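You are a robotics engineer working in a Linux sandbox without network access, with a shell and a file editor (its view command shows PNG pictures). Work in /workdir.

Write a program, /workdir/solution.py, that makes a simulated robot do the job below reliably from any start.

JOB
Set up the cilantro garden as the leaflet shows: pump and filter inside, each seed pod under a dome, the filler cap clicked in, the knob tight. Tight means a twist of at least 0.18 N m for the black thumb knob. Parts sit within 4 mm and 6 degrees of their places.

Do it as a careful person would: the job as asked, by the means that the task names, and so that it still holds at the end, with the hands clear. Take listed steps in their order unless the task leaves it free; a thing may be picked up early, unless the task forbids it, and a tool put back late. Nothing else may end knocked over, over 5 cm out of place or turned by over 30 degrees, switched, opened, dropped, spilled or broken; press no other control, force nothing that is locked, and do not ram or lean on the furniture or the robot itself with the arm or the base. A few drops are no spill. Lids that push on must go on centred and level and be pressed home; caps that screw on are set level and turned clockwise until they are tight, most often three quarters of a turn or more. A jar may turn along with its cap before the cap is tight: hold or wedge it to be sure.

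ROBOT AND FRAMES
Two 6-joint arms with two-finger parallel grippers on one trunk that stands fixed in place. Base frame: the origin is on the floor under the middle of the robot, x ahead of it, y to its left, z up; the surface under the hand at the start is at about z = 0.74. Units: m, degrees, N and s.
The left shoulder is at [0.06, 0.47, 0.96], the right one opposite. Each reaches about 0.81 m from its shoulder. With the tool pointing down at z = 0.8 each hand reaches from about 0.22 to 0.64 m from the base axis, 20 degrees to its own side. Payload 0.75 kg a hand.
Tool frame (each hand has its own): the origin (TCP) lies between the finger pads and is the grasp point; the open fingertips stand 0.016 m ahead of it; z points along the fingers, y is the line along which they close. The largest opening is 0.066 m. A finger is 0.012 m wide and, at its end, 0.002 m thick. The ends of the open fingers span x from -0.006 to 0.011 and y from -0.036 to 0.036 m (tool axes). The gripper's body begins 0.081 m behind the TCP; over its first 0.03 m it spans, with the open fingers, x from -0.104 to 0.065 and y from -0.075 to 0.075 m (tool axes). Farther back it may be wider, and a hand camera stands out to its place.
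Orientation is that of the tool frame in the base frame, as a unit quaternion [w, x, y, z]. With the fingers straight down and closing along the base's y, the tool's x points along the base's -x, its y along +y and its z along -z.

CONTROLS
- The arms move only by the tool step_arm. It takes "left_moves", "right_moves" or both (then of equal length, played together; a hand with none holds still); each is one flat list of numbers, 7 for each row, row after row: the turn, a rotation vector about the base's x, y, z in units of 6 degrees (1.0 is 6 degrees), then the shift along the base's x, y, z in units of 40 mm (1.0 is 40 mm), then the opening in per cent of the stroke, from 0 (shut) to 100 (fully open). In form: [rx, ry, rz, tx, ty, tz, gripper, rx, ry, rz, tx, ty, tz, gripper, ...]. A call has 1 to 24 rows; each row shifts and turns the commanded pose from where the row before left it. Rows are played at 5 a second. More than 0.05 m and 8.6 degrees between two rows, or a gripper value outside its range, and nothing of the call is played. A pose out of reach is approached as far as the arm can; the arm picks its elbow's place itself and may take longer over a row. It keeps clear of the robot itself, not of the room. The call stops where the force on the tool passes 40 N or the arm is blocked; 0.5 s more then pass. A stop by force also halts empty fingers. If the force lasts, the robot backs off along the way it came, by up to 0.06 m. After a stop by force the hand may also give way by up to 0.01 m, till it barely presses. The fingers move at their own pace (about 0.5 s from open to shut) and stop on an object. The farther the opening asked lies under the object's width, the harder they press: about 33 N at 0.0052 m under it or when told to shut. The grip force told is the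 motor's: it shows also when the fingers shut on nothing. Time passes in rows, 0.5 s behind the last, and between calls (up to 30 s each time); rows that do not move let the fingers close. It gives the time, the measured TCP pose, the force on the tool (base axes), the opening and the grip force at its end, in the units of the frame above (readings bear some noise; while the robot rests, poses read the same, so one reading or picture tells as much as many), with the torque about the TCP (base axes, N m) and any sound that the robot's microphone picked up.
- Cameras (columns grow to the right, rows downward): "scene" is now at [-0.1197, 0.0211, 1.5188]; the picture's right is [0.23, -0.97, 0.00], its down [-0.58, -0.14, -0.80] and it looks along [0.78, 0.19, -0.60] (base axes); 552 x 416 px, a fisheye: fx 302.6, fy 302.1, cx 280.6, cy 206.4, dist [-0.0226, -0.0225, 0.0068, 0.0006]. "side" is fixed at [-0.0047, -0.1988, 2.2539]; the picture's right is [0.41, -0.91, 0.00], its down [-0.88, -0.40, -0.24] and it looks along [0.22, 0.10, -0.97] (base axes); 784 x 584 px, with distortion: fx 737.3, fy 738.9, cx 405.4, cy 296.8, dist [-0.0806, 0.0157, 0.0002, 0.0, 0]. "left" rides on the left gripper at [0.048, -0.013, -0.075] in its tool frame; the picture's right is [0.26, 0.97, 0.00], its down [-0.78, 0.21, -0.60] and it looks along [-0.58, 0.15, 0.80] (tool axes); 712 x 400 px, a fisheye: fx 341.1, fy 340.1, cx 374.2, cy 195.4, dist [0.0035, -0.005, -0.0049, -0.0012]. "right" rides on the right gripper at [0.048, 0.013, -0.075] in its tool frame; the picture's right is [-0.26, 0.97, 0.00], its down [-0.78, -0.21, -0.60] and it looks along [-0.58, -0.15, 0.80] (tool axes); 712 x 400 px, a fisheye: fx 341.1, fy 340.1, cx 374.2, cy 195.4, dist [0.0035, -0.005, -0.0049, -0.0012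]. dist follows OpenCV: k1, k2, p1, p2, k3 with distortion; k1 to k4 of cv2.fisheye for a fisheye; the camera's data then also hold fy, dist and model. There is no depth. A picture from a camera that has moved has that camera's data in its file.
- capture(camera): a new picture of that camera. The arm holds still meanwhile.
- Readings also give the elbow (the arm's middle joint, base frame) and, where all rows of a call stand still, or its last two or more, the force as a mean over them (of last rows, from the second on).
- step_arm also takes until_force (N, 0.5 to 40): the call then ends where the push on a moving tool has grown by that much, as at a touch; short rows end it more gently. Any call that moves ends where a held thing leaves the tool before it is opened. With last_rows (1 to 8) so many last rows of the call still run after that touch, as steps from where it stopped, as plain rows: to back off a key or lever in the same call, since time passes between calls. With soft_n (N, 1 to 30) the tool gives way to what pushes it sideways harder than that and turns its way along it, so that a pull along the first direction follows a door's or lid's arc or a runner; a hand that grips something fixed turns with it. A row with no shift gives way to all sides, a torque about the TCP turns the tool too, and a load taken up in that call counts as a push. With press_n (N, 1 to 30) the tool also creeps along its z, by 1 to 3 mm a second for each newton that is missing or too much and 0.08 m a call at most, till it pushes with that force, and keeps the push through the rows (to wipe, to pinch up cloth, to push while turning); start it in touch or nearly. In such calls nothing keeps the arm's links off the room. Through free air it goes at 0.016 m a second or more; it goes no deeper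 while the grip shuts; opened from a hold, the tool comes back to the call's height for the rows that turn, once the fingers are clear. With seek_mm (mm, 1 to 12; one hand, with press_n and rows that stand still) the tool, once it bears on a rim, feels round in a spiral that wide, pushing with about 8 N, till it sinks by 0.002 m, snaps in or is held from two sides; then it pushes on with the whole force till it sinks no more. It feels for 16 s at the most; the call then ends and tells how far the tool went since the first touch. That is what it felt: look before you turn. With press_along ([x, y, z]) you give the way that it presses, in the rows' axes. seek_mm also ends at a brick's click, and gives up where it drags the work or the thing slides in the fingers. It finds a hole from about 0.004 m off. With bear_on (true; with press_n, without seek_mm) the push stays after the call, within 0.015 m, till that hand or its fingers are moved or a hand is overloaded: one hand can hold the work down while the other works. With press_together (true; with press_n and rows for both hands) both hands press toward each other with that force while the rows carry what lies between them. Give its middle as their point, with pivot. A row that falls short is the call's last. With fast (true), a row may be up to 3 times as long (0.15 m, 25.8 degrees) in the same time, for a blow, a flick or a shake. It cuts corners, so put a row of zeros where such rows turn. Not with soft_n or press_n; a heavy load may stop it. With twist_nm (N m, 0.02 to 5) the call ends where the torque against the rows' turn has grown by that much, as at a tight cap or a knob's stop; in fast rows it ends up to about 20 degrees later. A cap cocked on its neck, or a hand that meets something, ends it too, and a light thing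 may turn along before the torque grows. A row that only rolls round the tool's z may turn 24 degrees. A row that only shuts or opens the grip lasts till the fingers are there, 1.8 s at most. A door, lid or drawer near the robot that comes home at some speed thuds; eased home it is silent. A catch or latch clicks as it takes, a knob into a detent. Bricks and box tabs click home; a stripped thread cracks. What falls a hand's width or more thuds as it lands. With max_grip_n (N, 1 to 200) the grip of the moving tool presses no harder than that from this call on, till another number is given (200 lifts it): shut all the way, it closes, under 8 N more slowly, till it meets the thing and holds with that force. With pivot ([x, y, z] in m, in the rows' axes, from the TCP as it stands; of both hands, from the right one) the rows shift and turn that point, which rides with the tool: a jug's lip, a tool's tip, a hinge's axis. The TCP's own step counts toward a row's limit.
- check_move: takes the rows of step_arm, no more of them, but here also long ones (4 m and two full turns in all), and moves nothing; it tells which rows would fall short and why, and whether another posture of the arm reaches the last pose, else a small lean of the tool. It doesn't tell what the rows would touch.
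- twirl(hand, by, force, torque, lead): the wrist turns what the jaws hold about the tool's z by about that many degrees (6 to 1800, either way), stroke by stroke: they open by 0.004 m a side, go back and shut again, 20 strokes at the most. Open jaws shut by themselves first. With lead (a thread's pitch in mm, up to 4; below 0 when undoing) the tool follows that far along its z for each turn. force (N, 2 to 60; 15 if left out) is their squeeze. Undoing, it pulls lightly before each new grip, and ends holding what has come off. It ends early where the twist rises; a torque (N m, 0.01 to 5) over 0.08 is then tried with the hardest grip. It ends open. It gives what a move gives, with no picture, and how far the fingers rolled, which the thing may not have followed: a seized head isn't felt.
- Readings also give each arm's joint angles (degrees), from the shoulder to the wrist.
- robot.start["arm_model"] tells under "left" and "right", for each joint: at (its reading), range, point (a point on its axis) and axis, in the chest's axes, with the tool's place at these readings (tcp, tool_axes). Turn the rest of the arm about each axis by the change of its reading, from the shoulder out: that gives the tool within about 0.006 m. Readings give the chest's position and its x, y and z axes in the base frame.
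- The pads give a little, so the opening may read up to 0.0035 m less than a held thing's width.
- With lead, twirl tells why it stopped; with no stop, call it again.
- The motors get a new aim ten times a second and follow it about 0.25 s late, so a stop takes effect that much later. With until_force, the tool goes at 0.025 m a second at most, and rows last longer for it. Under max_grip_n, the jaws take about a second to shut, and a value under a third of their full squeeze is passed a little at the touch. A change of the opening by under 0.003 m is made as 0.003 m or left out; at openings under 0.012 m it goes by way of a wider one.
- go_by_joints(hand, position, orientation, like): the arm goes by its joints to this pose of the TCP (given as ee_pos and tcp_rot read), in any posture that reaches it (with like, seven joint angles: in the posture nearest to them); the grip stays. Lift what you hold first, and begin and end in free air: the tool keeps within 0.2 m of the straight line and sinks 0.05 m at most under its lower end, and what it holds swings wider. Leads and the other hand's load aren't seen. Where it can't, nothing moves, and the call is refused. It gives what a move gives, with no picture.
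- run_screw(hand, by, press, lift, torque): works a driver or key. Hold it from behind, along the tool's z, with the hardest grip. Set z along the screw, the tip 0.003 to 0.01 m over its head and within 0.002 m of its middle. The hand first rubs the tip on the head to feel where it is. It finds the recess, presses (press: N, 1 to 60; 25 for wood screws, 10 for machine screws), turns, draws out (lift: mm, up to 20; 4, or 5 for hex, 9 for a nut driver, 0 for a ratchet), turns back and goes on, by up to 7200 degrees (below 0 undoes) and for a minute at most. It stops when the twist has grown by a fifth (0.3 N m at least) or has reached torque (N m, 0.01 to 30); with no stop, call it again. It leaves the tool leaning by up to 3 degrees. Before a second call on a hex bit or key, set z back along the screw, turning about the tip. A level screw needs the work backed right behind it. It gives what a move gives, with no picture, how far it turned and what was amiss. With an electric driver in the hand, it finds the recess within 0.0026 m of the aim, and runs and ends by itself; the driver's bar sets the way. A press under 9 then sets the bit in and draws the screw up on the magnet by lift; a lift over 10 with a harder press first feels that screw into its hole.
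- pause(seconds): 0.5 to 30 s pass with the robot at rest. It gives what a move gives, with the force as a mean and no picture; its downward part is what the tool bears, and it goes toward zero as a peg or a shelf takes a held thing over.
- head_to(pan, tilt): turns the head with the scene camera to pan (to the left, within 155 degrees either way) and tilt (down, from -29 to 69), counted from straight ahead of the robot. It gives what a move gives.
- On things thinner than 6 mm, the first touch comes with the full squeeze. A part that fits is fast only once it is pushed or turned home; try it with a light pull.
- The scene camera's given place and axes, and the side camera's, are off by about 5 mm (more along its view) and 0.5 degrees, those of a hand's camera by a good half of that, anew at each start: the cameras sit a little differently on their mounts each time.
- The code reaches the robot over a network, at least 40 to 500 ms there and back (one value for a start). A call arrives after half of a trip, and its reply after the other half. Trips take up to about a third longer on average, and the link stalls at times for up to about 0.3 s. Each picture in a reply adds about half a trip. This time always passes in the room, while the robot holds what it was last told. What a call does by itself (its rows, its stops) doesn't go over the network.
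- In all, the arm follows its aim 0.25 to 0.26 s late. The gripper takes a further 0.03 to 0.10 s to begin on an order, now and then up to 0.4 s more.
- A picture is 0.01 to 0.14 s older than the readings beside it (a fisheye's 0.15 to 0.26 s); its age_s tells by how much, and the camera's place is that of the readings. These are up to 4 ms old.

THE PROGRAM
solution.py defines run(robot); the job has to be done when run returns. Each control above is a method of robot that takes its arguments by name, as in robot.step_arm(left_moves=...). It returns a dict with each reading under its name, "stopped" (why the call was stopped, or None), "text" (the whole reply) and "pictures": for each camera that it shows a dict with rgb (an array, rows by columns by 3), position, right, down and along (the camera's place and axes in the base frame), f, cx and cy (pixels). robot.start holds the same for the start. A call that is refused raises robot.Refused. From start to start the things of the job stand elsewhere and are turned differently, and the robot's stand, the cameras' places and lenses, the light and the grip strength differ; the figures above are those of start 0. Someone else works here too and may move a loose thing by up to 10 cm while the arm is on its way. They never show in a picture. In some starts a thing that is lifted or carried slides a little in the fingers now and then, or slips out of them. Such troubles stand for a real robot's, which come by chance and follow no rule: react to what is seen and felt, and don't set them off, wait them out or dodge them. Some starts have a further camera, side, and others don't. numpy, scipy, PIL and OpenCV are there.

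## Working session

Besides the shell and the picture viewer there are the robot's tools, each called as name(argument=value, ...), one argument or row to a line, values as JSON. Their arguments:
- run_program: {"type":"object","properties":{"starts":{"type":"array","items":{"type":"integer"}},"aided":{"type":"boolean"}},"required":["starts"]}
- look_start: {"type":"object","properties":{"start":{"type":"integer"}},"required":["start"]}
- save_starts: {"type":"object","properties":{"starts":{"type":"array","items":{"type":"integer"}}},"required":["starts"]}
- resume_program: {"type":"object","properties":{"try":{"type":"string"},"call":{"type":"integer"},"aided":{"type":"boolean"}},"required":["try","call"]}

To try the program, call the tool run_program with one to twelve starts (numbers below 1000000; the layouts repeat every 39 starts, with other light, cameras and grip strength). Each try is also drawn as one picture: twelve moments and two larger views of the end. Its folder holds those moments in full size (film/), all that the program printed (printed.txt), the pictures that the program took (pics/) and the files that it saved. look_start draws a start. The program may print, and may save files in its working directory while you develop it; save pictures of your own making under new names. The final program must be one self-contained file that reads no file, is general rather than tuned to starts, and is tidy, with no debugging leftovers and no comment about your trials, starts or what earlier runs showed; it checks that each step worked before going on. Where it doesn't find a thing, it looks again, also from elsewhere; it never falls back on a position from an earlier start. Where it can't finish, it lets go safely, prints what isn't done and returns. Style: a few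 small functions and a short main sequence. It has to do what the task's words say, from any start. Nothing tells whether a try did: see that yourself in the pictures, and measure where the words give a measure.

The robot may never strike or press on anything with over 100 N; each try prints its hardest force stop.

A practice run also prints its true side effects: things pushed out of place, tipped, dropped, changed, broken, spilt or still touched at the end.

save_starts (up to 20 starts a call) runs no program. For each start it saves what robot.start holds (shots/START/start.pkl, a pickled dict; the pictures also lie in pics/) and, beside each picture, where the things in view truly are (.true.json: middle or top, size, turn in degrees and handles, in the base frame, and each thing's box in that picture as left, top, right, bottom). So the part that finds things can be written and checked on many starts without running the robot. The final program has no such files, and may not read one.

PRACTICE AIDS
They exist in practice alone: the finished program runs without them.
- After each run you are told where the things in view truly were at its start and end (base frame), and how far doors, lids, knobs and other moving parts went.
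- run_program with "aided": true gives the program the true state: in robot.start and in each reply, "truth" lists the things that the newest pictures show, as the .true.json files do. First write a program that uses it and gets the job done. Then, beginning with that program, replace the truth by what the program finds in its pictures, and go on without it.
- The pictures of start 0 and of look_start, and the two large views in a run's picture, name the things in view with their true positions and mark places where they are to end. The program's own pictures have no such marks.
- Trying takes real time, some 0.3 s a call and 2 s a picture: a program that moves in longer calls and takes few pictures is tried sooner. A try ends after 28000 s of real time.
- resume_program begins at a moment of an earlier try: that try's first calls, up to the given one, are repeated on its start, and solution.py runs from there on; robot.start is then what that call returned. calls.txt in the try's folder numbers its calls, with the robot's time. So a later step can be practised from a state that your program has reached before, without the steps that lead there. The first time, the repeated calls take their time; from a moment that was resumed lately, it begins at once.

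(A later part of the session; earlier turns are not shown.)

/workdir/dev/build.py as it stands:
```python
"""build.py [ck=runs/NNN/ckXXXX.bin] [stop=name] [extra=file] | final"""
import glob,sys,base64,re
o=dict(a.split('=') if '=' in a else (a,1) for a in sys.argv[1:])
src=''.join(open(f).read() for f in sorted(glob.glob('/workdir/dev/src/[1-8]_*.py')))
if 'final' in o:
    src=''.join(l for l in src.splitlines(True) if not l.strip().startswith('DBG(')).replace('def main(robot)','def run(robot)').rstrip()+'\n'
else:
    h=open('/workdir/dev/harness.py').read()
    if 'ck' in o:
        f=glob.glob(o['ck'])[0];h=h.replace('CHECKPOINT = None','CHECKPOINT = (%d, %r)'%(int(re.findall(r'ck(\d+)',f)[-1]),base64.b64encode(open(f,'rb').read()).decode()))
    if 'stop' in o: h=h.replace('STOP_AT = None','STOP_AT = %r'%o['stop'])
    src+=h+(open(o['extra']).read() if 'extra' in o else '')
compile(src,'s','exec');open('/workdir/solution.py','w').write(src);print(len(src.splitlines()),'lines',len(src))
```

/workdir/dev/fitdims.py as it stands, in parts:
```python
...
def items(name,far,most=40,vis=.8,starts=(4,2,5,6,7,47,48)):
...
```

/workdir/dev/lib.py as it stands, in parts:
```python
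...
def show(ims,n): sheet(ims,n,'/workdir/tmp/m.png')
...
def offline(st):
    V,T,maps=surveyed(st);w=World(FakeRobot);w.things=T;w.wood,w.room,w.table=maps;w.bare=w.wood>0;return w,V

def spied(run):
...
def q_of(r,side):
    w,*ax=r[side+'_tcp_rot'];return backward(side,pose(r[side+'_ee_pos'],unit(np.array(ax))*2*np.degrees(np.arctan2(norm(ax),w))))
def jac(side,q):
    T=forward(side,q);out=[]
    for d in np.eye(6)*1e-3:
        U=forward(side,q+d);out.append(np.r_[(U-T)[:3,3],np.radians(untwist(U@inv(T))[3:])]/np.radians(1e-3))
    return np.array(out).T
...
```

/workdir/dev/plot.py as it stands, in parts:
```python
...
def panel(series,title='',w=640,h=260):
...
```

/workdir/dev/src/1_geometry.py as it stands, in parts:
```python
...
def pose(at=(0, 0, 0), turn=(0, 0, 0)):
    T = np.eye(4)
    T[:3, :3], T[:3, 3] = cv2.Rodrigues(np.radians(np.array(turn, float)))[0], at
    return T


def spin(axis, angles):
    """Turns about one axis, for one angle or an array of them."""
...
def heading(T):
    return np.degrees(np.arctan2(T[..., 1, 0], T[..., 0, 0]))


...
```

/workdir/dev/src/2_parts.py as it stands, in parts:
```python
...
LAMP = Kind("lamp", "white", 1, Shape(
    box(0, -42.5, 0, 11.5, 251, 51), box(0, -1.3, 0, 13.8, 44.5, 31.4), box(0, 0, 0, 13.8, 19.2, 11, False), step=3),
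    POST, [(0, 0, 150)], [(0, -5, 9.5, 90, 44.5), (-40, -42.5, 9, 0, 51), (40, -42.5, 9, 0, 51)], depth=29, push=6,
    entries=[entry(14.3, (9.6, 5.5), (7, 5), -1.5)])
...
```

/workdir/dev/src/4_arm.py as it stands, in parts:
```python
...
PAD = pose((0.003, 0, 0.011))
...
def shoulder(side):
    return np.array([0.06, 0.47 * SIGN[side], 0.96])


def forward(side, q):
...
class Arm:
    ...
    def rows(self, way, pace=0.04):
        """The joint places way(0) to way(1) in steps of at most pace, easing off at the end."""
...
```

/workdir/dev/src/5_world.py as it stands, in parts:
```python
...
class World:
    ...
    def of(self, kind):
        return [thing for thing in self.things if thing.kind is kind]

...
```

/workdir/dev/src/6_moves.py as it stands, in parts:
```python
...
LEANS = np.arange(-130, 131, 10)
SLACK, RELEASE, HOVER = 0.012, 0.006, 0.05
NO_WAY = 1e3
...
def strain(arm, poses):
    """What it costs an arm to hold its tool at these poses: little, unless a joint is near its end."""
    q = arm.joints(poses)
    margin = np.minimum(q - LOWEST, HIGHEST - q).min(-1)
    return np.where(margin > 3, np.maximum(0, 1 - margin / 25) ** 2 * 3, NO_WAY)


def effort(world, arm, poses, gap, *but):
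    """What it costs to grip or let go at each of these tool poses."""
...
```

```bash
. ~/.env; cd /workdir/dev; python build.py ck=../runs/018_start9/ck0203.bin; cat > a.py <<'EOF'
from lib import *
for st in (7,48,2,4,5,6,47):
    w,V=offline(st);th=w.of(LAMP)[0];print(st,th.pose[:3,3],heading(th.pose))
    for arm in w.arms:
        for g,(grip,width) in enumerate(LAMP.grips):
            tools=grip@spin(1,180-LEANS)@inv(PAD);c=effort(w,arm,th.pose@tools,width+SLACK);s=strain(arm,th.pose@tools)
            if s.min()<NO_WAY: print('   ',arm.side,g,[(int(l),round(float(x),1)) for l,x in zip(LEANS,c) if x<NO_WAY],'reach',LEANS[s<NO_WAY])
    if st==7: print([(t.kind.name,t.pose[:2,3].round(2)) for t in w.things])
EOF
python a.py
```

```text
1606 lines 352277
7 [0.6384 0.1696 0.74  ] -98.9012675018949
    left 0 [(30, 4.5)] reach [30 40 50]
    left 1 [(-30, 4.0), (-20, 3.8)] reach [-50 -40 -30 -20]
[('deck', array([ 0.27, -0.13])), ('tank', array([ 0.45, -0.11])), ('lamp', array([0.64, 0.17])), ('post', array([0.4 , 0.28])), ('gauge', array([0.35, 0.17])), ('cap', array([ 0.62, -0.08])), ('filter', array([0.25, 0.29])), ('basket', array([ 0.38, -0.3 ])), ('basket', array([ 0.37, -0.52])), ('pump', array([0.27, 0.15])), ('basket', array([ 0.6, -0.3])), ('basket', array([ 0.51, -0.63])), ('knob', array([0.24, 0.06])), ('pod', array([ 0.49, -0.42])), ('pod', array([ 0.32, -0.36])), ('pod', array([ 0.62, -0.45])), ('pod', array([ 0.58, -0.56])), ('dome', array([ 0.64, -0.2 ])), ('dome', array([ 0.39, -0.39])), ('dome', array([ 0.56, -0.45])), ('dome', array([ 0.24, -0.45])), ('block', array([0.34, 0.25]))]
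48 [0.4794 0.3734 0.74  ] -94.59223485284232
    left 0 [(-40, 5.5), (-30, 2.8), (-20, 1.3), (-10, 0.6), (0, 0.6), (10, 1.3)] reach [-40 -30 -20 -10   0  10]
    left 2 [(-30, 2.1), (-20, 1.3), (-10, 0.8), (0, 0.7), (10, 1.3), (20, 2.0), (30, 2.8), (40, 3.8), (50, 4.8)] reach [-70 -60 -50 -40 -30 -20 -10   0  10  20  30  40  50  60  70  80]
    left 3 [(-40, 3.0), (-30, 2.1), (-20, 1.3), (-10, 0.8), (0, 0.7), (10, 1.3), (20, 2.0), (30, 2.8), (40, 3.8)] reach [-80 -70 -60 -50 -40 -30 -20 -10   0  10  20  30  40  50  60  70  80]
    left 4 [(-20, 1.3), (-10, 0.8), (0, 0.7), (10, 1.3), (20, 2.0), (30, 2.8), (40, 3.8)] reach [-70 -60 -50 -40 -30 -20 -10   0  10  20  30  40  50  60  70  80]
    left 5 [(-30, 2.1), (-20, 1.3), (-10, 0.8), (0, 0.7), (10, 1.3), (20, 2.0), (30, 2.8), (40, 3.8), (50, 5.1)] reach [-80 -70 -60 -50 -40 -30 -20 -10   0  10  20  30  40  50  60  70]
2 [0.6673 0.4183 0.74  ] 98.131161380303
    left 0 [(-30, 2.6), (-20, 3.2)] reach [-30 -20]
    left 1 [(10, 3.9), (20, 2.8), (30, 3.0)] reach [10 20 30]
4 [0.5985 0.4605 0.74  ] -44.013563909300316
    left 0 [(-10, 2.2), (0, 1.1), (10, 1.2), (20, 1.9), (30, 3.1)] reach [-10   0  10  20  30  40  50  60  70  80]
    left 1 [(-30, 2.7), (-20, 1.2), (-10, 0.7), (0, 1.1), (10, 2.4)] reach [-80 -70 -60 -50 -40 -30 -20 -10   0  10]
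    left 2 [(-30, 4.4), (-20, 2.2), (-10, 0.9), (0, 0.8), (10, 1.3), (20, 2.1), (30, 3.1), (40, 3.8), (50, 5.2)] reach [-30 -20 -10   0  10  20  30  40  50  60]
    left 3 [(-40, 3.1), (-30, 2.4), (-20, 1.4), (-10, 0.8), (0, 0.8), (10, 1.4), (20, 2.6), (30, 4.8)] reach [-60 -50 -40 -30 -20 -10   0  10  20  30]
    left 4 [(-10, 3.0), (0, 1.5), (10, 1.5), (20, 2.0), (30, 3.0), (40, 4.0)] reach [-10   0  10  20  30  40  50]
    left 5 [(-30, 2.3), (-20, 1.4), (-10, 0.9), (0, 1.4), (10, 3.2)] reach [-50 -40 -30 -20 -10   0  10]
5 [0.5412 0.4223 0.74  ] -90.75816383718397
    left 0 [(-20, 2.5), (-10, 0.8), (0, 0.6), (10, 1.0), (20, 3.3)] reach [-20 -10   0  10  20]
    left 2 [(-30, 2.1), (-20, 1.3), (-10, 0.8), (0, 0.7), (10, 1.3), (20, 2.0), (30, 2.8), (40, 3.8), (50, 5.1)] reach [-70 -60 -50 -40 -30 -20 -10   0  10  20  30  40  50  60  70]
    left 3 [(-40, 3.1), (-30, 2.1), (-20, 1.3), (-10, 0.8), (0, 0.7), (10, 1.3), (20, 2.0), (30, 2.8), (40, 3.8)] reach [-70 -60 -50 -40 -30 -20 -10   0  10  20  30  40  50  60  70]
    left 4 [(-40, 3.4), (-30, 2.2), (-20, 1.3), (-10, 0.8), (0, 0.7), (10, 1.3), (20, 2.0), (30, 2.8), (40, 3.8)] reach [-60 -50 -40 -30 -20 -10   0  10  20  30  40  50  60  70]
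    left 5 [(-30, 2.1), (-20, 1.3), (-10, 0.8), (0, 0.7), (10, 1.3), (20, 2.0), (30, 2.9), (40, 4.1), (50, 5.7)] reach [-70 -60 -50 -40 -30 -20 -10   0  10  20  30  40  50  60]
6 [0.6382 0.4697 0.74  ] -71.42457531196817
    left 0 [(0, 2.9), (10, 1.8), (20, 2.0), (30, 4.1)] reach [ 0 10 20 30 40]
    left 1 [(-30, 3.9), (-20, 1.5), (-10, 1.9), (0, 2.7)] reach [-40 -30 -20 -10   0]
    left 2 [(-30, 4.4), (-20, 2.6), (-10, 1.4), (0, 1.1), (10, 1.5), (20, 2.2), (30, 3.2), (40, 4.3), (50, 5.8)] reach [-30 -20 -10   0  10  20  30  40  50  60]
    left 3 [(-40, 3.6), (-30, 2.5), (-20, 1.6), (-10, 1.0), (0, 1.1), (10, 1.9), (20, 3.1), (30, 4.9)] reach [-60 -50 -40 -30 -20 -10   0  10  20  30]
    left 4 [(-10, 2.8), (0, 1.9), (10, 2.0), (20, 2.5), (30, 3.4), (40, 4.5)] reach [-10   0  10  20  30  40  50  60]
    left 5 [(-30, 2.7), (-20, 1.9), (-10, 1.4), (0, 1.8), (10, 3.1)] reach [-60 -50 -40 -30 -20 -10   0  10]
47 [0.6695 0.2022 0.74  ] 170.18227148028086
    left 2 [] reach [-40]
    left 4 [(-30, 3.0), (-20, 4.1)] reach [-30 -20]
    left 5 [(20, 3.2), (30, 3.4)] reach [20 30]
```

resume_program(
  try="018_start9",
  call=203,
  aided=true,
)

```text
start 9: the program ran to its end; ended at 1162 s after 470 calls; force stops 0; side effects: none; picture: runs/019_start9/film.png
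truly, at the start (base frame, m): garden tank middle [0.427, 0.03, 0.78], turned -90.0 degrees; water pump middle [0.633, 0.193, 0.762], turned -51.0 degrees; blue filter middle [0.228, 0.486, 0.759], turned 164.0 degrees; green deck middle [0.249, 0.027, 0.755], turned -95.0 degrees; net basket middle [0.453, -0.238, 0.762], turned -133.0 degrees; cilantro seed pod middle [0.388, -0.378, 0.764], turned -36.0 degrees; clear dome middle [0.569, -0.04, 0.759], turned -158.0 degrees; net basket middle [0.544, -0.423, 0.762], turned -66.0 degrees; cilantro seed pod middle [0.472, -0.161, 0.764], turned -2.0 degrees; clear dome middle [0.265, -0.349, 0.759], turned 147.0 degrees; net basket middle [0.49, -0.345, 0.762], turned -137.0 degrees; cilantro seed pod middle [0.55, -0.131, 0.764], turned 22.0 degrees; clear dome middle [0.373, -0.231, 0.759], turned -66.0 degrees; net basket middle [0.39, -0.505, 0.762], turned 77.0 degrees; cilantro seed pod middle [0.412, -0.154, 0.764], turned -168.0 degrees; clear dome middle [0.291, -0.223, 0.759], turned -69.0 degrees
truly, at the end (base frame, m): garden tank middle [0.327, 0.035, 0.78], turned -88.0 degrees; water pump middle [0.311, 0.047, 0.774], turned -88.0 degrees; blue filter middle [0.312, 0.01, 0.771], turned -88.0 degrees; green deck middle [0.326, 0.035, 0.821], turned -88.0 degrees; net basket middle [0.337, -0.024, 0.802], turned -102.0 degrees; cilantro seed pod middle [0.34, -0.08, 0.808], turned -4.0 degrees; clear dome middle [0.333, 0.096, 0.833], turned -137.0 degrees; net basket middle [0.33, 0.151, 0.802], turned 44.0 degrees; cilantro seed pod middle [0.329, 0.152, 0.808], turned -50.0 degrees; clear dome middle [0.336, -0.025, 0.833], turned 87.0 degrees; net basket middle [0.339, -0.08, 0.802], turned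 -103.0 degrees; cilantro seed pod middle [0.333, 0.096, 0.808], turned 51.0 degrees; clear dome middle [0.34, -0.08, 0.833], turned -50.0 degrees; net basket middle [0.332, 0.096, 0.802], turned -103.0 degrees; cilantro seed pod middle [0.337, -0.024, 0.808], turned -152.0 degrees; clear dome middle [0.329, 0.151, 0.833], turned -125.0 degrees
```

```bash
cd /workdir/runs; cut -c1-700 019_start9/log.txt | grep -v "new keys" | sed 's/ to aim ([^)]*)//' | awk 'NR>0' | grep -v -E "^ *[0-9]+ +[0-9]+ (route)" | head -230
```

```text
 203     0 step    ===== basket cpu 1
 203     0 plan    basket <549 -424 740 y-1 l0> cost 4.4 ('right', '<545 -417 787 y-61 l150>', 0.041)
 206   430 locate  basket share 0.74 [-0.6 0.0 0.2 | -0.0 -0.0 -0.0]
 210   436 grip    basket right gap 39.8 grip 18.5 [2.6 -0.0 0.1 | -0.0 -0.7 -0.2]
 214   444 hold    basket share 0.79 [0.8 0.4 0.1 | 0.1 -0.0 0.0]
 214   444 locate  deck share 0.97 [0.2 -0.8 0.4 | 0.2 -0.1 -0.1]
 216   446 over    basket to home (-0.4 0.4 37.4 | 0.2 0.1 -0.4) gap 39.8 F [ 1.8  5.7 -0.9] 
 218   449 in      basket to home (-0.0 -0.2 14.3 | -0.5 -0.1 0.1) gap 39.8 F [-0.7 -1.7  0.3] 
 221   452 hold    basket share 0.75 [0.0 0.1 -0.0 | 0.1 -0.1 -0.0]
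 221   452 locate  deck share 0.93 [0.3 -0.5 0.2 | 0.1 -0.0 -0.0]
 225   456 over    basket to home (1.8 0.1 40.4 | -0.4 -0.1 0.2) gap 39.8 F [-1.6 -3.8  1.4] 
 227   459 in      basket to home (0.1 0.7 7.0 | -0.0 -0.1 0.2) gap 39.8 F [1.5 1.6 1.5] 
 232   464 locate  basket share 0.63 [-0.4 -0.4 1.3 | -0.4 0.3 -0.1]
 232   464 locate  deck share 0.91 [0.0 -0.8 0.3 | 0.1 -0.0 -0.0]
 232   464 step    ===== basket cpu 4
 232   464 plan    basket <458 -238 740 y0 l0> cost 0.4 ('right', '<461 -238 790 y-180 l180>', 0.041)
 236   475 locate  basket share 0.77 [-0.4 0.0 -0.1 | -0.0 -0.0 0.0]
 240   481 grip    basket right gap 39.0 grip 18.5 [-1.2 0.7 -0.3 | -0.1 0.0 0.6]
 244   487 hold    basket share 0.74 [-0.0 0.4 0.1 | 0.2 0.3 0.0]
 244   487 locate  deck share 0.77 [-0.2 -1.0 0.5 | 0.1 0.0 0.2]
 248   491 over    basket to home (1.3 -0.1 40.5 | 0.2 -0.4 -0.1) gap 39.0 F [ 0.8  2.2 -1.4] 
 250   494 in      basket to home (-0.8 1.6 9.5 | 0.3 0.1 -0.0) gap 39.0 F [0.2 0.2 1.6] 
 255   499 locate  basket share 0.81 [0.3 -0.7 1.4 | -0.2 -0.8 0.0]
 255   499 locate  deck share 0.79 [-0.2 -0.8 1.0 | 0.1 -0.0 0.2]
 255   499 step    ===== basket cpu 7
 255   499 plan    basket <394 -507 740 y1 l0> cost 2.2 ('right', '<399 -503 788 y-149 l160>', 0.041)
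 258   504 locate  basket share 0.71 [0.2 -0.0 0.0 | 0.0 0.0 0.0]
 263   511 grip    basket right gap 39.0 grip 20.1 [-0.1 -0.5 -0.9 | -0.0 -0.1 0.0]
 268   522 hold    basket share 0.86 [-0.4 -0.3 -0.5 | 0.0 0.1 -0.0]
 268   522 locate  deck share 0.92 [1.0 -0.8 1.0 | -0.1 0.1 0.0]
 270   525 over    basket to home (-0.2 -0.1 39.3 | -0.0 0.2 -0.3) gap 39.0 F [ 2.7  7.  -1. ] 
 272   527 in      basket to home (1.9 -0.5 10.5 | -0.1 0.1 0.2) gap 39.0 F [1.9 0.5 0.5] 
 275   530 hold    basket share 0.82 [-0.1 -0.0 -0.1 | -0.0 0.1 -0.0]
 275   530 locate  deck share 0.88 [0.5 -0.7 1.2 | -0.0 0.2 0.0]
 279   534 over    basket to home (0.2 -2.1 42.3 | -0.3 0.2 0.2) gap 39.0 F [-2.4 -6.7 -0.6] 
 281   537 in      basket to home (-1.5 0.7 9.7 | -0.3 0.1 -0.2) gap 39.0 F [0.2 1.3 1.9] 
 286   543 locate  basket share 0.66 [1.0 -0.8 1.7 | 0.1 0.1 0.0]
 286   543 locate  deck share 0.84 [0.3 -0.4 1.1 | -0.2 0.0 0.0]
 286   543 step    ===== pod cpu 11
 286   543 plan    pod <391 -379 740 y0 l0> cost 1.0 ('right', '<394 -378 791 y-150 l180>', 0.026)
 290   553 locate  pod share 0.78 [0.6 0.8 0.2 | -0.0 0.0 0.0]
 295   559 grip    pod right gap 24.5 grip 16.2 [0.4 0.2 -1.4 | 0.1 0.0 0.3]
 299   565 hold    pod share 0.72 [0.4 0.0 2.3 | 2.5 -1.6 -0.0]
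 299   565 locate  deck share 0.82 [0.1 -0.3 0.3 | -0.0 -0.0 -0.1]
 301   567 over    pod to home (0.5 -0.0 44.9 | -0.2 -0.0 0.1) gap 24.5 F [-3.  -2.7  0. ] 
 303   570 in      pod to home (1.9 0.5 11.3 | 0.2 -0.1 -0.1) gap 24.5 F [-0.4  0.7  2.2] 
 308   575 locate  pod share 0.80 [0.8 1.6 0.2 | 1.6 0.7 0.1]
 308   575 locate  deck share 0.83 [0.2 -1.1 0.3 | -0.2 0.2 -0.2]
 308   575 step    ===== pod cpu 14
 308   575 plan    pod <476 -161 740 y1 l0> cost 4.9 ('right', '<476 -169 788 y91 l150>', 0.026)
 311   583 locate  pod share 0.81 [-0.5 -0.0 0.3 | 0.0 0.0 0.0]
 318   591 grip    pod right gap 25.0 grip 12.8 [2.4 -0.2 -0.5 | -0.2 0.0 -0.1]
 324   606 hold    pod share 0.91 [0.0 0.2 -1.0 | -0.0 -0.1 0.0]
 324   606 locate  deck share 0.95 [0.8 -0.1 0.8 | 0.2 -0.0 0.3]
 326   609 over    pod to home (-0.3 0.4 44.7 | 0.1 0.4 -0.3) gap 25.0 F [ 2.4  8.7 -0.5] 
 328   612 in      pod to home (2.8 1.5 15.1 | 0.7 0.1 0.3) gap 25.0 F [1.  0.7 1.4] 
 331   614 hold    pod share 0.82 [-0.0 0.0 -0.2 | -0.0 -0.0 0.0]
 331   614 locate  deck share 0.93 [0.3 0.2 0.7 | 0.2 -0.0 0.1]
 335   618 over    pod to home (0.8 -2.2 41.8 | -0.7 -0.0 -0.0) gap 25.0 F [-1.9 -4.9 -0.3] 
 337   621 in      pod to home (-1.4 0.0 10.6 | 0.2 0.1 0.2) gap 25.0 F [ 0.1 -1.   1.5] 
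 342   627 locate  pod share 0.90 [-0.9 1.4 0.4 | 0.7 0.6 0.1]
 342   627 locate  deck share 0.90 [0.0 0.2 0.3 | 0.1 -0.0 -0.1]
 342   627 step    ===== pod cpu 18
 342   627 plan    pod <416 -155 740 y-1 l0> cost 1.0 ('right', '<414 -152 791 y-61 l180>', 0.026)
 345   634 locate  pod share 0.67 [-0.3 0.4 0.0 | 0.1 -0.0 0.0]
 351   641 grip    pod right gap 25.0 grip 12.9 [2.4 1.3 1.9 | 0.1 -0.4 0.4]
 355   646 hold    pod share 0.64 [-1.6 -1.7 2.1 | -1.8 2.3 0.0]
 355   646 locate  deck share 0.76 [0.1 0.2 -0.4 | -0.1 -0.1 -0.2]
 357   649 over    pod to home (0.0 0.1 45.0 | 0.1 -0.1 -0.2) gap 25.0 F [ 3.4  4.7 -0.8] 
 359   652 in      pod to home (0.6 -0.3 11.3 | 0.2 -0.4 0.1) gap 25.0 F [1.  0.5 1. ] 
 364   657 locate  pod share 0.70 [0.2 1.4 0.7 | 0.6 -1.3 0.0]
 364   657 locate  deck share 0.78 [0.8 0.2 1.0 | -0.3 0.0 -0.1]
 364   657 step    ===== pod cpu 21
 364   657 plan    pod <555 -131 740 y-1 l0> cost 3.0 ('right', '<551 -136 789 y59 l160>', 0.026)
 368   668 locate  pod share 0.96 [-1.1 -0.2 -0.5 | -0.0 -0.0 -0.0]
 373   675 grip    pod right gap 24.3 grip 13.1 [1.6 1.1 -0.2 | -0.3 -0.4 -0.0]
 377   681 hold    pod share 0.94 [-0.7 -0.1 -1.0 | 0.0 0.6 0.0]
 377   681 locate  deck share 0.71 [-0.1 0.2 0.2 | -0.1 0.0 0.0]
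 381   685 over    pod to home (-0.2 0.5 43.0 | 0.1 -0.3 0.2) gap 24.3 F [ 3.5  6.2 -0.6] 
 383   688 in      pod to home (-0.7 -0.9 12.5 | 0.1 -0.2 -0.1) gap 24.3 F [-0.7  1.1  1.4] 
 388   693 locate  pod share 1.00 [0.9 0.3 -1.2 | -0.0 0.2 0.0]
 388   693 locate  deck share 0.79 [0.2 0.1 0.4 | 0.1 -0.1 -0.0]
 388   693 step    ===== dome cpu 23
 388   693 plan    dome <376 -232 740 y1 l0> cost 0.1 ('right', '<379 -232 767 y-179 l180>', 0.0485)
 391   700 locate  dome share 0.58 [-0.1 0.6 -0.4 | -0.0 -0.0 -0.0]
 394   705 grip    dome right gap 45.7 grip 12.8 [-1.8 -0.9 0.6 | -0.2 0.1 -0.0]
 398   710 hold    dome share 0.50 [1.5 0.1 -1.0 | 0.2 -0.9 -0.0]
 398   710 locate  deck share 0.66 [0.4 0.2 0.0 | -0.1 0.0 -0.2]
 401   714 over    dome to home (-0.2 0.6 18.5 | 0.1 -0.1 -0.2) gap 45.7 F [ 2.9  3.4 -0.7] 
 402   715 in      dome to home (1.3 1.7 8.7 | 0.4 -0.4 -0.1) gap 45.7 F [ 0.2 -0.4  6.6] 
 405   718 hold    dome share 0.49 [1.0 0.0 -4.6 | -0.5 0.0 -0.0]
 405   718 locate  deck share 0.67 [-0.9 0.4 0.3 | -0.2 0.1 0.5]
 407   720 over    dome to home (-0.2 -0.4 21.0 | 0.1 0.0 0.0) gap 45.7 F [-0.1  1.2  1.4] 
 408   722 in      dome to home (0.6 -0.6 3.1 | 0.3 -0.2 0.0) gap 45.7 F [-0.9 -0.2  6.9] 
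 413   728 locate  dome share 0.64 [0.8 -0.1 0.2 | -0.9 -0.3 0.3]
 413   728 locate  deck share 0.69 [-0.2 -0.0 0.6 | 0.0 0.0 -0.0]
 413   728 step    ===== dome cpu 27
 413   728 plan    dome <294 -223 740 y0 l0> cost 3.4 ('right', '<296 -225 767 y-60 l150>', 0.0485)
 416   734 locate  dome share 0.34 [0.5 0.6 0.0 | 0.0 -0.0 -0.0]
Trouble: the dome is not where it was
 418   739 locate  deck share 0.63 [-1.4 0.3 -0.2 | -0.0 -0.0 -0.2]
 427   755 found   dome <296 -224 740 y0 l0> 0.32
 427   755 map     22 things
 427   755 plan    dome <293 -222 740 y-1 l0> cost 3.4 ('right', '<295 -225 767 y-61 l150>', 0.0485)
 430   761 locate  dome share 0.37 [0.8 -1.2 -0.4 | -0.0 0.0 -0.0]
 435   768 grip    dome right gap 45.5 grip 13.0 [-0.7 1.0 -0.3 | 0.0 0.3 0.2]
 439   776 hold    dome share 0.62 [0.6 0.8 0.3 | 0.2 0.0 0.0]
 439   776 locate  deck share 0.92 [0.5 0.0 0.3 | 0.0 0.0 0.2]
 441   778 over    dome to home (-0.1 0.5 21.1 | 0.2 0.1 0.0) gap 45.5 F [ 4.2  8.  -0.9] 
 442   780 in      dome to home (1.5 0.7 9.6 | 0.2 0.2 -0.2) gap 45.5 F [-1.4 -2.1  4.1] 
 445   782 hold    dome share 0.64 [-0.0 0.0 0.1 | 0.1 -0.0 -0.0]
 445   782 locate  deck share 0.96 [0.3 0.2 0.3 | 0.0 0.0 0.1]
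 449   787 over    dome to home (0.8 0.2 20.2 | -0.4 -0.1 0.1) gap 45.5 F [-3.8 -7.3  0. ] 
 450   788 in      dome to home (-0.8 3.6 9.3 | 0.9 0.6 -0.4) gap 45.5 F [0.6 0.6 6.7] 
 453   791 hold    dome share 0.62 [0.4 0.4 -0.2 | 0.1 -0.0 0.0]
 453   791 locate  deck share 0.93 [0.4 0.5 0.5 | 0.1 0.0 0.1]
 455   793 over    dome to home (0.3 -0.3 19.9 | 0.3 0.0 0.2) gap 45.5 F [ 3.8  7.6 -0.7] 
 456   795 in      dome to home (0.5 1.1 9.2 | 0.5 -0.0 -0.2) gap 45.5 F [-2.8 -4.6  3.4] 
 459   797 hold    dome share 0.60 [0.2 0.1 -0.1 | 0.5 -0.2 -0.0]
 459   797 locate  deck share 0.92 [0.1 0.4 0.3 | 0.1 0.0 0.0]
 463   801 over    dome to home (-1.8 -0.0 19.4 | 0.1 0.1 0.5) gap 45.5 F [-0.5 -1.1  0.9] 
 464   803 in      dome to home (-1.0 -0.3 4.4 | 0.4 0.1 -0.1) gap 46.0 F [1.1 0.8 1.7] 
 469   809 locate  dome share 0.44 [-1.9 -1.3 -1.0 | 0.2 -0.7 -0.0]
 469   809 locate  deck share 0.96 [0.2 0.3 0.3 | 0.1 -0.0 -0.0]
 469   809 step    ===== dome cpu 40
 469   809 plan    dome <267 -350 740 y3 l0> cost 0.3 ('right', '<272 -349 766 y-177 l170>', 0.0485)
 472   816 locate  dome share 0.76 [0.4 0.4 -0.5 | -0.0 -0.0 0.0]
 477   823 grip    dome right gap 45.0 grip 15.0 [-1.8 -0.3 -1.1 | -0.2 0.1 -0.3]
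 481   830 hold    dome share 0.41 [-0.2 -0.7 -4.1 | -0.1 0.3 -0.0]
 481   830 locate  deck share 0.87 [0.0 -0.2 0.4 | 0.0 0.0 -0.2]
 482   832 over    dome to home (-0.1 0.3 18.1 | 0.0 -0.2 0.1) gap 44.7 F [ 2.9  4.2 -1.1] 
 483   833 in      dome to home (-0.6 0.1 4.3 | 0.2 0.1 -0.0) gap 44.7 F [0.9 0.7 1.9] 
 488   838 locate  dome share 0.78 [-0.7 -0.3 -1.9 | -0.3 -0.3 0.5]
 488   838 locate  deck share 0.87 [0.1 0.1 0.4 | 0.0 0.0 -0.2]
 488   838 step    ===== dome cpu 43
 488   838 plan    dome <573 -41 740 y-1 l0> cost 4.4 ('right', '<566 -44 764 y29 l150>', 0.0485)
 492   851 locate  dome share 0.63 [-1.0 -0.1 -0.8 | 0.0 0.0 -0.0]
 497   857 grip    dome right gap 45.5 grip 13.2 [2.6 2.3 1.8 | 0.4 -0.4 -0.2]
 501   864 hold    dome share 0.72 [-0.4 -0.9 -3.3 | -0.9 0.2 0.1]
 501   864 locate  deck share 0.88 [0.1 0.1 0.2 | 0.0 -0.0 0.1]
 503   867 over    dome to home (0.5 -0.8 19.7 | -0.0 -0.1 -0.4) gap 45.0 F [0.1 0.9 0.1] 
 504   869 in      dome to home (-0.0 1.3 5.8 | 0.4 -0.1 -0.2) gap 45.0 F [-1.5 -3.2  5.3] 
 509   875 locate  dome share 0.69 [0.2 1.0 -1.4 | 0.7 0.1 -0.4]
 509   875 locate  deck share 0.84 [-0.1 0.3 0.4 | -0.0 -0.0 0.0]
 509   875 step    ===== gauge cpu 47
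 509   875 plan    gauge <353 543 740 y65 l0> cost 0.1 ('left', '<354 546 800 y-115 l180>', 0.024)
 514   889 locate  gauge share 0.84 [-0.3 0.5 -0.6 | 0.1 -0.0 0.0]
 518   894 grip    gauge left gap 22.5 grip 33.0 [0.7 -0.8 -0.8 | -0.1 -0.1 0.1]
 522   902 hold    gauge share 0.89 [0.0 0.5 -0.7 | 0.3 -0.4 0.0]
 522   902 locate  deck share 0.72 [-0.4 0.7 0.7 | -0.3 0.1 0.2]
 524   905 over    gauge to home (1.5 1.6 45.4 | 9.6 -5.6 0.0) gap 22.5 F [-1.2  3.6 -0.5] 
 525   908 in      gauge to home (-0.1 -1.0 36.1 | -0.1 -0.1 0.1) gap 22.5 F [ 1.7 -2.5 -1.3] 
 527   911 in      gauge to home (-0.1 -0.4 6.6 | -0.2 0.1 0.0) gap 22.5 F [ 0.4 -0.6  1.7] 
 532   915 locate  gauge share 0.97 [-0.1 0.4 0.7 | 0.1 -0.5 -0.0]
 532   915 locate  deck share 0.80 [-0.2 -0.0 0.7 | -0.3 0.1 0.1]
 532   915 step    ===== cap cpu 51
 532   915 plan    cap <250 250 740 y-0 l0> cost 1.4 ('left', '<254 250 766 y180 l170>', 0.028)
 535   920 locate  cap share 0.97 [-0.2 -0.2 0.7 | 0.0 -0.0 0.0]
 539   925 grip    cap left gap 27.5 grip 32.8 [-0.5 0.0 -0.8 | 0.2 -0.1 0.1]
 544   937 hold    cap share 0.89 [0.2 0.1 0.4 | 0.1 0.4 0.0]
 544   937 locate  deck share 0.85 [-0.2 -0.7 0.0 | 0.0 0.0 -0.2]
 546   940 over    cap to home (0.0 0.9 10.8 | 5.9 0.0 0.2) gap 27.5 F [ 2.4 -5.9 -2.2] 
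 547   942 in      cap to home (-0.8 -1.3 3.8 | 0.1 0.2 0.4) gap 27.5 F [-1.7  3.5  3.5] 
 548   945 in      cap to home (-1.2 -1.1 0.9 | 0.2 0.5 0.0) gap 27.2 F [ 1.21 -1.28 28.16] 
 554   951 locate  cap share 0.90 [-0.2 0.6 2.3 | -0.3 1.3 0.1]
 554   951 locate  deck share 0.86 [-0.1 0.2 0.3 | -0.1 0.0 0.0]
 554   951 step    ===== post cpu 54
 554   951 plan    post <371 431 747 y-0 l90> cost 6.7 ('left', '<371 331 760 y-90 l140>', 0.026)
 559   966 locate  post share 1.00 [-0.3 -1.3 -0.6 | -0.1 0.0 -0.1]
 563   971 grip    post left gap 25.0 grip 32.5 [0.3 0.7 -0.3 | 0.2 -0.1 0.2]
 568   986 hold    post share 0.82 [0.1 0.0 -0.1 | -0.1 0.0 0.1]
 568   986 locate  tank share 0.97 [0.0 -0.3 -0.1 | -0.0 -0.0 -0.2]
 572   991 over    post to home (1.6 2.3 71.2 | 10.3 -6.9 -0.1) gap 25.0 F [ 2.4 -4.7 -1.2] 
 573   996 in      post to home (0.6 -1.9 60.4 | -0.3 0.5 -0.0) gap 25.0 F [ 1.9 -3.6 -1.1] 
 579  1003 hold    post share 0.73 [-1.3 -0.1 -0.1 | -0.0 0.8 0.2]
 579  1003 locate  tank share 1.00 [0.0 -0.2 -0.0 | -0.0 -0.0 -0.1]
 583  1008 over    post to home (5.1 3.2 69.5 | 10.4 -7.7 0.0) gap 25.0 F [-1.3 -0.1 -1.8] 
 584  1012 in      post to home (-0.9 -3.1 58.7 | -0.4 0.5 -0.0) gap 25.0 F [ 3.4 -3.  -2.8] 
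 590  1020 hold    post share 0.89 [-2.1 0.4 -1.5 | 0.2 1.2 0.6]
 590  1020 locate  tank share 1.00 [0.0 0.0 0.1 | -0.0 -0.0 -0.2]
 594  1025 over    post to home (0.5 0.8 72.0 | 9.9 -6.8 -0.0) gap 25.0 F [ 1.  -3.6 -2.1] 
 595  1029 in      post to home (0.2 -1.3 61.1 | -0.0 0.3 0.0) gap 25.0 F [ 2.9 -4.6 -1.7] 
 601  1036 hold    post share 0.92 [0.6 -1.0 -0.1 | -0.6 -0.4 -0.0]
 601  1036 locate  tank share 1.00 [0.0 -0.4 0.2 | -0.0 -0.0 -0.1]
 605  1041 over    post to home (2.5 1.3 68.8 | 10.2 -7.0 0.2) gap 25.0 F [ 1.1 -2.  -2. ] 
 606  1046 in      post to home (-3.0 -2.3 65.7 | -0.7 0.7 -0.2) gap 25.0 F [ 1.3 -3.7  2. ] 
Trouble: the post did not go in
 610  1054 locate  deck share 0.51 [-0.9 0.2 -0.1 | -0.0 -0.0 0.7]
 613  1062 hold    post share 0.90 [-0.6 4.3 -9.0 | -2.9 0.5 0.2]
 620  1070 map     22 things
 620  1070 plan    post <327 650 747 y-0 l90> cost 6.0 ('left', '<327 547 758 y90 l150>', 0.026)
 624  1080 locate  post share 0.90 [0.2 0.2 0.1 | 0.0 -0.0 -0.0]
 627  1084 grip    post left gap 25.0 grip 32.9 [-0.6 -0.2 1.4 | -0.1 0.3 -0.1]
 632  1094 hold    post share 0.87 [1.4 0.1 -0.3 | -0.0 -0.1 -0.1]
 632  1094 locate  tank share 0.00 [0.0 0.0 0.0 | 0.0 0.0 0.0]
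Trouble: the tank is not where it was
 634  1098 locate  deck share 0.54 [1.6 0.1 -0.1 | -0.0 -0.0 -0.1]
 637  1106 hold    post share 0.88 [-0.2 0.1 1.0 | 0.3 -0.1 0.1]
 644  1114 map     22 things
 644  1114 plan    post <329 649 747 y-0 l90> cost 6.0 ('left', '<328 546 758 y90 l150>', 0.026)
 647  1117 locate  post share 0.89 [-0.3 0.0 0.1 | 0.0 0.1 0.1]
 651  1122 grip    post left gap 25.0 grip 33.2 [1.1 0.7 0.2 | 0.2 0.0 0.2]
   call 653 step_arm {'left_moves': 24} stopped stopped in row 6 (left hand): the held thing left the tool; the commanded pose is now the measured one sound None
Trouble: the post slipped out of the fingers
 655  1130 locate  deck share 0.53 [1.5 0.1 -0.1 | -0.0 -0.0 -0.2]
 664  1146 found   post <316 644 747 y7 l90> 0.23
 664  1146 map     22 things
 664  1146 plan    post <313 644 747 y8 l90> cost 6.0 ('left', '<328 542 758 y98 l150>', 0.026)
 667  1155 locate  post share 0.41 [0.6 -7.7 0.2 | -0.0 0.0 -0.0]
 671  1160 grip    post left gap 13.0 grip 33.0 [1.0 0.1 -0.7 | 0.1 0.1 -0.1]
Trouble: the fingers missed the post
Traceback (most recent call last):
  File "solution.py", line 1600, in run
    SPY.n, WORLD = CHECKPOINT[0], loads(base64.b64decode(CHECKPOINT[1])); finish(WORLD)
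                                                                          ~~~~~~^^^^^^^
  File "solution.py", line 1496, in finish
    attempt(world, put_in, kind, home)
    ~~~~~~~^^^^^^^^^^^^^^^^^^^^^^^^^^^
  File "solution.py", line 1488, in attempt
    raise trouble
  File "solution.py", line 1484, in attempt
    return step(world, *arguments)
  File "solution.py", line 1504, in put_in
    install(world, kind, home)
    ~~~~~~~^^^^^^^^^^^^^^^^^^^
  File "solution.py", line 1259, in install
    pick(world, thing, *plan[1:])
    ~~~~^^^^^^^^^^^^^^^^^^^^^^^^^
  File "solution.py", line 1088, in pick
    raise Trouble(f"the fingers missed the {thing.kind.name}", thing)
```

View /workdir/runs/019_start9/film.png

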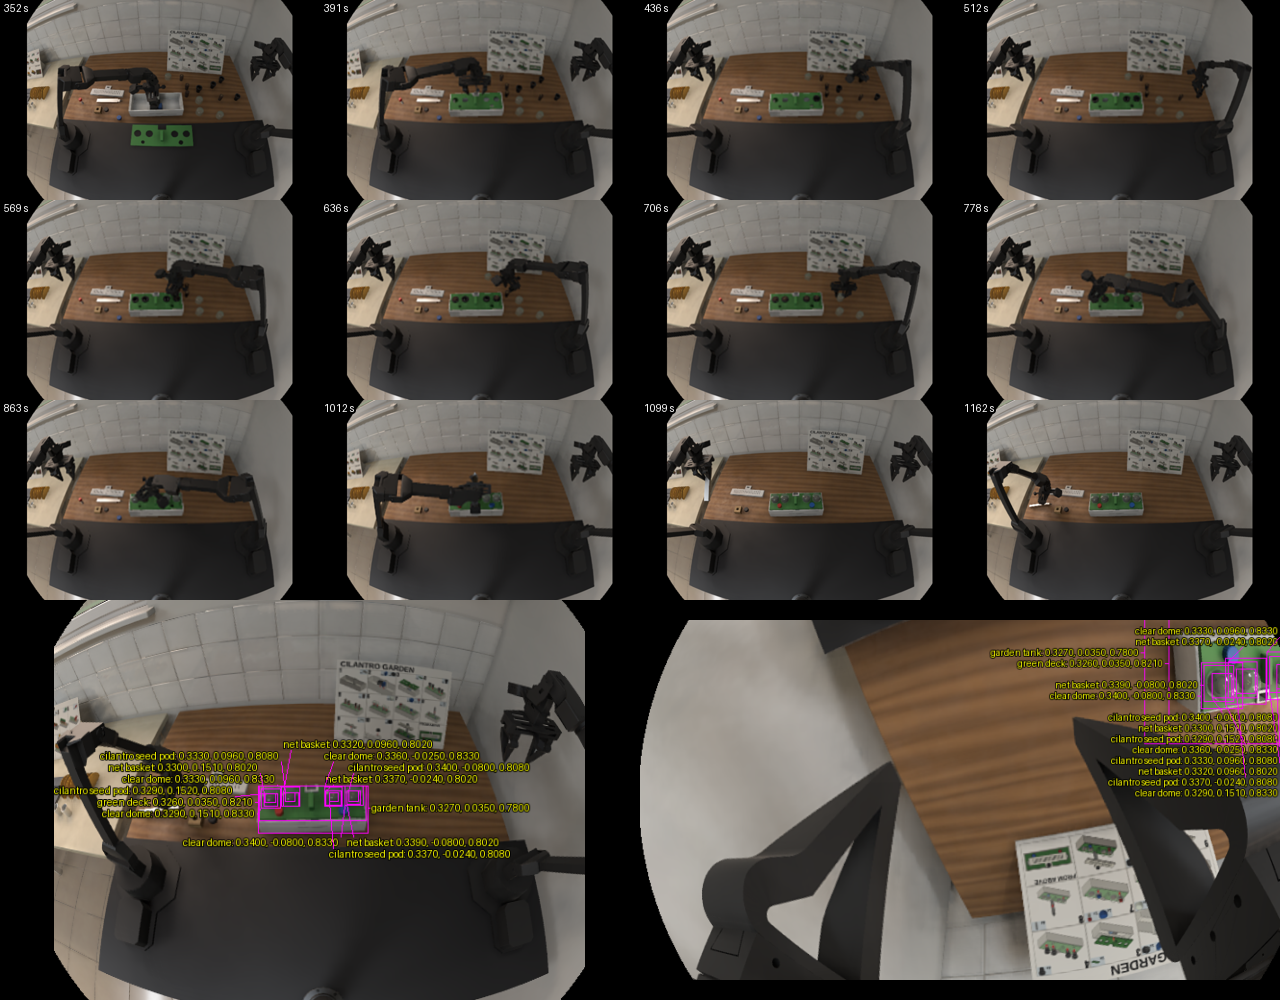

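```bash
cd /workdir/runs; sed -n 1,6p 019_start9/calls.txt | cut -c1-300; sed -n 215,219p 019_start9/calls.txt | cut -c1-300; grep -A1 -E "^(54[6-9]|57[2-7]|653) " 019_start9/spy.txt | sed -E 's/right_[a-z_ ]*: (\[[^]]*\]|[-0-9.]*) \| //g' | cut -c1-620; grep -i -c "click\|thud" 019_start9/spy.txt
```

```text
1 3.0 s step_arm
2 5.7 s step_arm
3 6.9 s head_to
4 7.0 s capture
5 8.9 s step_arm
6 10.0 s pause
215 445.3 s step_arm
216 446.1 s step_arm
217 447.8 s step_arm
218 449.0 s step_arm
219 450.7 s step_arm
546 939.5 real 2.3 step_arm {'left_moves': 1}
    clock: 939.5 | left_ee_pos: [0.2905, -0.0487, 0.8425] | left_tcp_rot: [0.063, 0.992, -0.091, 0.067] | left_force: [2.4, -5.9, -2.2] | left_torque: [0.06, 0.02, 0.02] | left_finger_gap: 0.0275 | left_grip_force: 32.4 | left_joint angles: [67.2, 43.5, 0.0, 65.6, -3.9, 61.0, -121.7] | left joints allow a turn about the tool's z of: [50.0, -290.0]
547 942.1 real 6.3 step_arm {'left_moves': 10}
    clock: 942.1 | left_ee_pos: [0.2909, -0.0493, 0.8355] | left_tcp_rot: [0.012, 0.993, -0.095, 0.074] | left_force: [-1.7, 3.5, 3.5] | left_torque: [0.05, 0.04, 0.07] | left_finger_gap: 0.0275 | left_grip_force: 32.7 | left_joint angles: [68.5, 47.8, 0.0, 58.6, -7.5, 68.6, -120.1] | left joints allow a turn about the tool's z of: [50.0, -290.0]
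548 944.8 real 8.2 step_arm {'left_moves': 10}
    clock: 944.8 | left_ee_pos: [0.2911, -0.0494, 0.8326] | left_tcp_rot: [0.014, 0.992, -0.098, 0.077] | left_force: [0.7, -1.9, 27.8] | left_mean force: [1.21, -1.28, 28.16] | left_torque: [0.04, -0.07, -0.03] | left_finger_gap: 0.0272 | left_grip_force: 32.9 | left_joint angles: [68.5, 47.8, 0.0, 59.2, -7.8, 67.7, -120.1] | left joints allow a turn about the tool's z of: [50.0, -290.0] | heard: snap
549 946.6 real 4.5 step_arm {'left_moves': 6}
    clock: 946.6 | left_ee_pos: [0.2907, -0.0489, 0.8327] | left_tcp_rot: [0.014, 0.992, -0.098, 0.078] | left_force: [2.1, -3.8, -2.6] | left_torque: [-0.01, 0.07, -0.06] | left_finger_gap: 0.0272 | left_grip_force: 32.3 | left_joint angles: [68.6, 47.6, 0.0, 59.6, -7.8, 67.5, -120.1] | left joints allow a turn about the tool's z of: [50.0, -290.0]
--
572 991.0 real 0.9 step_arm {'left_moves': 1}
    clock: 991.0 | left_ee_pos: [0.3741, 0.032, 0.9226] | left_tcp_rot: [-0.062, 0.944, 0.008, 0.323] | left_force: [2.4, -4.7, -1.2] | left_torque: [0.03, 0.06, 0.01] | left_finger_gap: 0.025 | left_grip_force: 33.5 | left_joint angles: [67.4, 33.9, 0.0, 75.0, -41.0, 68.3, -96.9] | left joints allow a turn about the tool's z of: [70.0, -270.0]
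573 995.5 real 10.2 step_arm {'left_moves': 19}
    clock: 995.5 | left_ee_pos: [0.3613, 0.0452, 0.9116] | left_tcp_rot: [-0.008, 0.909, 0.039, 0.414] | left_force: [1.9, -3.6, -1.1] | left_torque: [-0.04, -0.06, -0.01] | left_finger_gap: 0.025 | left_grip_force: 33.3 | left_joint angles: [70.8, 29.4, 0.0, 90.4, -57.1, 59.8, -73.9] | left joints allow a turn about the tool's z of: [100.0, -240.0]
574 996.9 real 3.9 step_arm {'left_moves': 4}
    clock: 996.9 | left_ee_pos: [0.3609, 0.0454, 0.8964] | left_tcp_rot: [-0.006, 0.908, 0.04, 0.417] | left_force: [0.1, -0.9, 0.6] | left_torque: [0.0, 0.07, 0.02] | left_finger_gap: 0.025 | left_grip_force: 32.8 | left_joint angles: [71.0, 30.9, 0.0, 91.5, -58.9, 58.6, -70.8] | left joints allow a turn about the tool's z of: [100.0, -240.0]
575 998.3 real 3.7 step_arm {'left_moves': 4}
    clock: 998.3 | left_ee_pos: [0.3606, 0.0458, 0.8824] | left_tcp_rot: [-0.006, 0.908, 0.041, 0.418] | left_force: [1.5, -1.0, 2.1] | left_torque: [-0.04, 0.01, 0.0] | left_finger_gap: 0.025 | left_grip_force: 32.9 | left_joint angles: [71.0, 32.3, 0.0, 92.1, -60.2, 57.6, -68.5] | left joints allow a turn about the tool's z of: [100.0, -240.0]
576 999.5 real 3.2 step_arm {'left_moves': 3}
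    clock: 999.5 | left_ee_pos: [0.3618, 0.0443, 0.8789] | left_tcp_rot: [-0.004, 0.904, 0.037, 0.427] | left_force: [-4.0, 3.4, 11.4] | left_torque: [0.34, 0.06, 0.06] | left_finger_gap: 0.025 | left_grip_force: 32.9 | left_joint angles: [71.2, 33.0, 0.0, 92.3, -61.9, 57.4, -67.0] | left joints allow a turn about the tool's z of: [100.0, -240.0]
577 1001.8 real 4.5 step_arm {'left_moves': 7}
    clock: 1001.8 | left_ee_pos: [0.3599, 0.0445, 0.9318] | left_tcp_rot: [-0.009, 0.908, 0.039, 0.416] | left_force: [0.5, -1.6, -2.7] | left_torque: [0.01, -0.01, 0.0] | left_finger_gap: 0.025 | left_grip_force: 32.9 | left_joint angles: [71.1, 27.8, 0.0, 89.1, -56.1, 61.9, -76.3] | left joints allow a turn about the tool's z of: [90.0, -250.0]
--
653 1126.4 real 5.9 step_arm {'left_moves': 24}
    clock: 1126.4 | left_ee_pos: [0.3216, 0.5455, 0.9422] | left_tcp_rot: [-0.183, 0.67, 0.699, 0.169] | left_force: [0.7, -0.5, -2.9] | left_torque: [0.02, -0.03, -0.01] | left_finger_gap: 0.0 | left_grip_force: 25.8 | left_joint angles: [4.4, -9.8, 0.0, 129.5, -31.0, 68.0, -69.3] | left joints allow a turn about the tool's z of: [100.0, -240.0] | heard: thud | stopped in row 6 (left hand): the held thing left the tool; the commanded pose is now the measured one
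1
```

```bash
. ~/.env; cd /workdir/dev; cat > a.py <<'EOF'
from lib import *
S=spied('019')
for n in [*range(573,578),*range(584,589),*range(595,600)]: print(n,S[n]['left_ee_pos'],S[n]['left_force'])
ims=[]
for run,side in (('019','right'),('019','left'),('016_start2','left'),('016_start5','left')):
    S=spied(run);rows=[]
    for n,r in S.items():
        if 'pause' in r['head'] and n-1 in S and side+'_moves' in S[n-1]['head']:
            q=q_of(r,side);tau=jac(side,q).T@np.r_[r[side+'_mean force'],r[side+'_torque']];T=forward(side,q)
            rows.append([norm((T[:3,3]-T[:3,2]*.1-shoulder(side))[:2]),*tau])
    R=np.array(rows)
    ims+=[panel([(R[:,0],R[:,j+1],1)],f'{run} {side} tau{j+1}',w=300,h=220) for j in range(6)]
show(ims,6)
EOF
python a.py
```

```text
573 [0.3613, 0.0452, 0.9116] [1.9, -3.6, -1.1]
574 [0.3609, 0.0454, 0.8964] [0.1, -0.9, 0.6]
575 [0.3606, 0.0458, 0.8824] [1.5, -1.0, 2.1]
576 [0.3618, 0.0443, 0.8789] [-4.0, 3.4, 11.4]
577 [0.3599, 0.0445, 0.9318] [0.5, -1.6, -2.7]
584 [0.3626, 0.044, 0.9098] [3.4, -3.0, -2.8]
585 [0.3621, 0.0436, 0.8935] [1.0, 1.4, 0.7]
586 [0.362, 0.044, 0.879] [-0.6, 1.1, 2.0]
587 [0.3635, 0.0434, 0.8781] [-6.0, 7.3, 14.9]
588 [0.3607, 0.041, 0.9315] [0.3, 0.2, -3.1]
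595 [0.3615, 0.0452, 0.9136] [2.9, -4.6, -1.7]
596 [0.3613, 0.0454, 0.898] [-0.5, -0.4, 0.5]
597 [0.3611, 0.0455, 0.8833] [-0.2, -1.5, 0.4]
598 [0.3614, 0.0446, 0.8782] [-3.5, 1.6, 10.4]
599 [0.3599, 0.0458, 0.9316] [-0.3, -1.2, -3.2]
```

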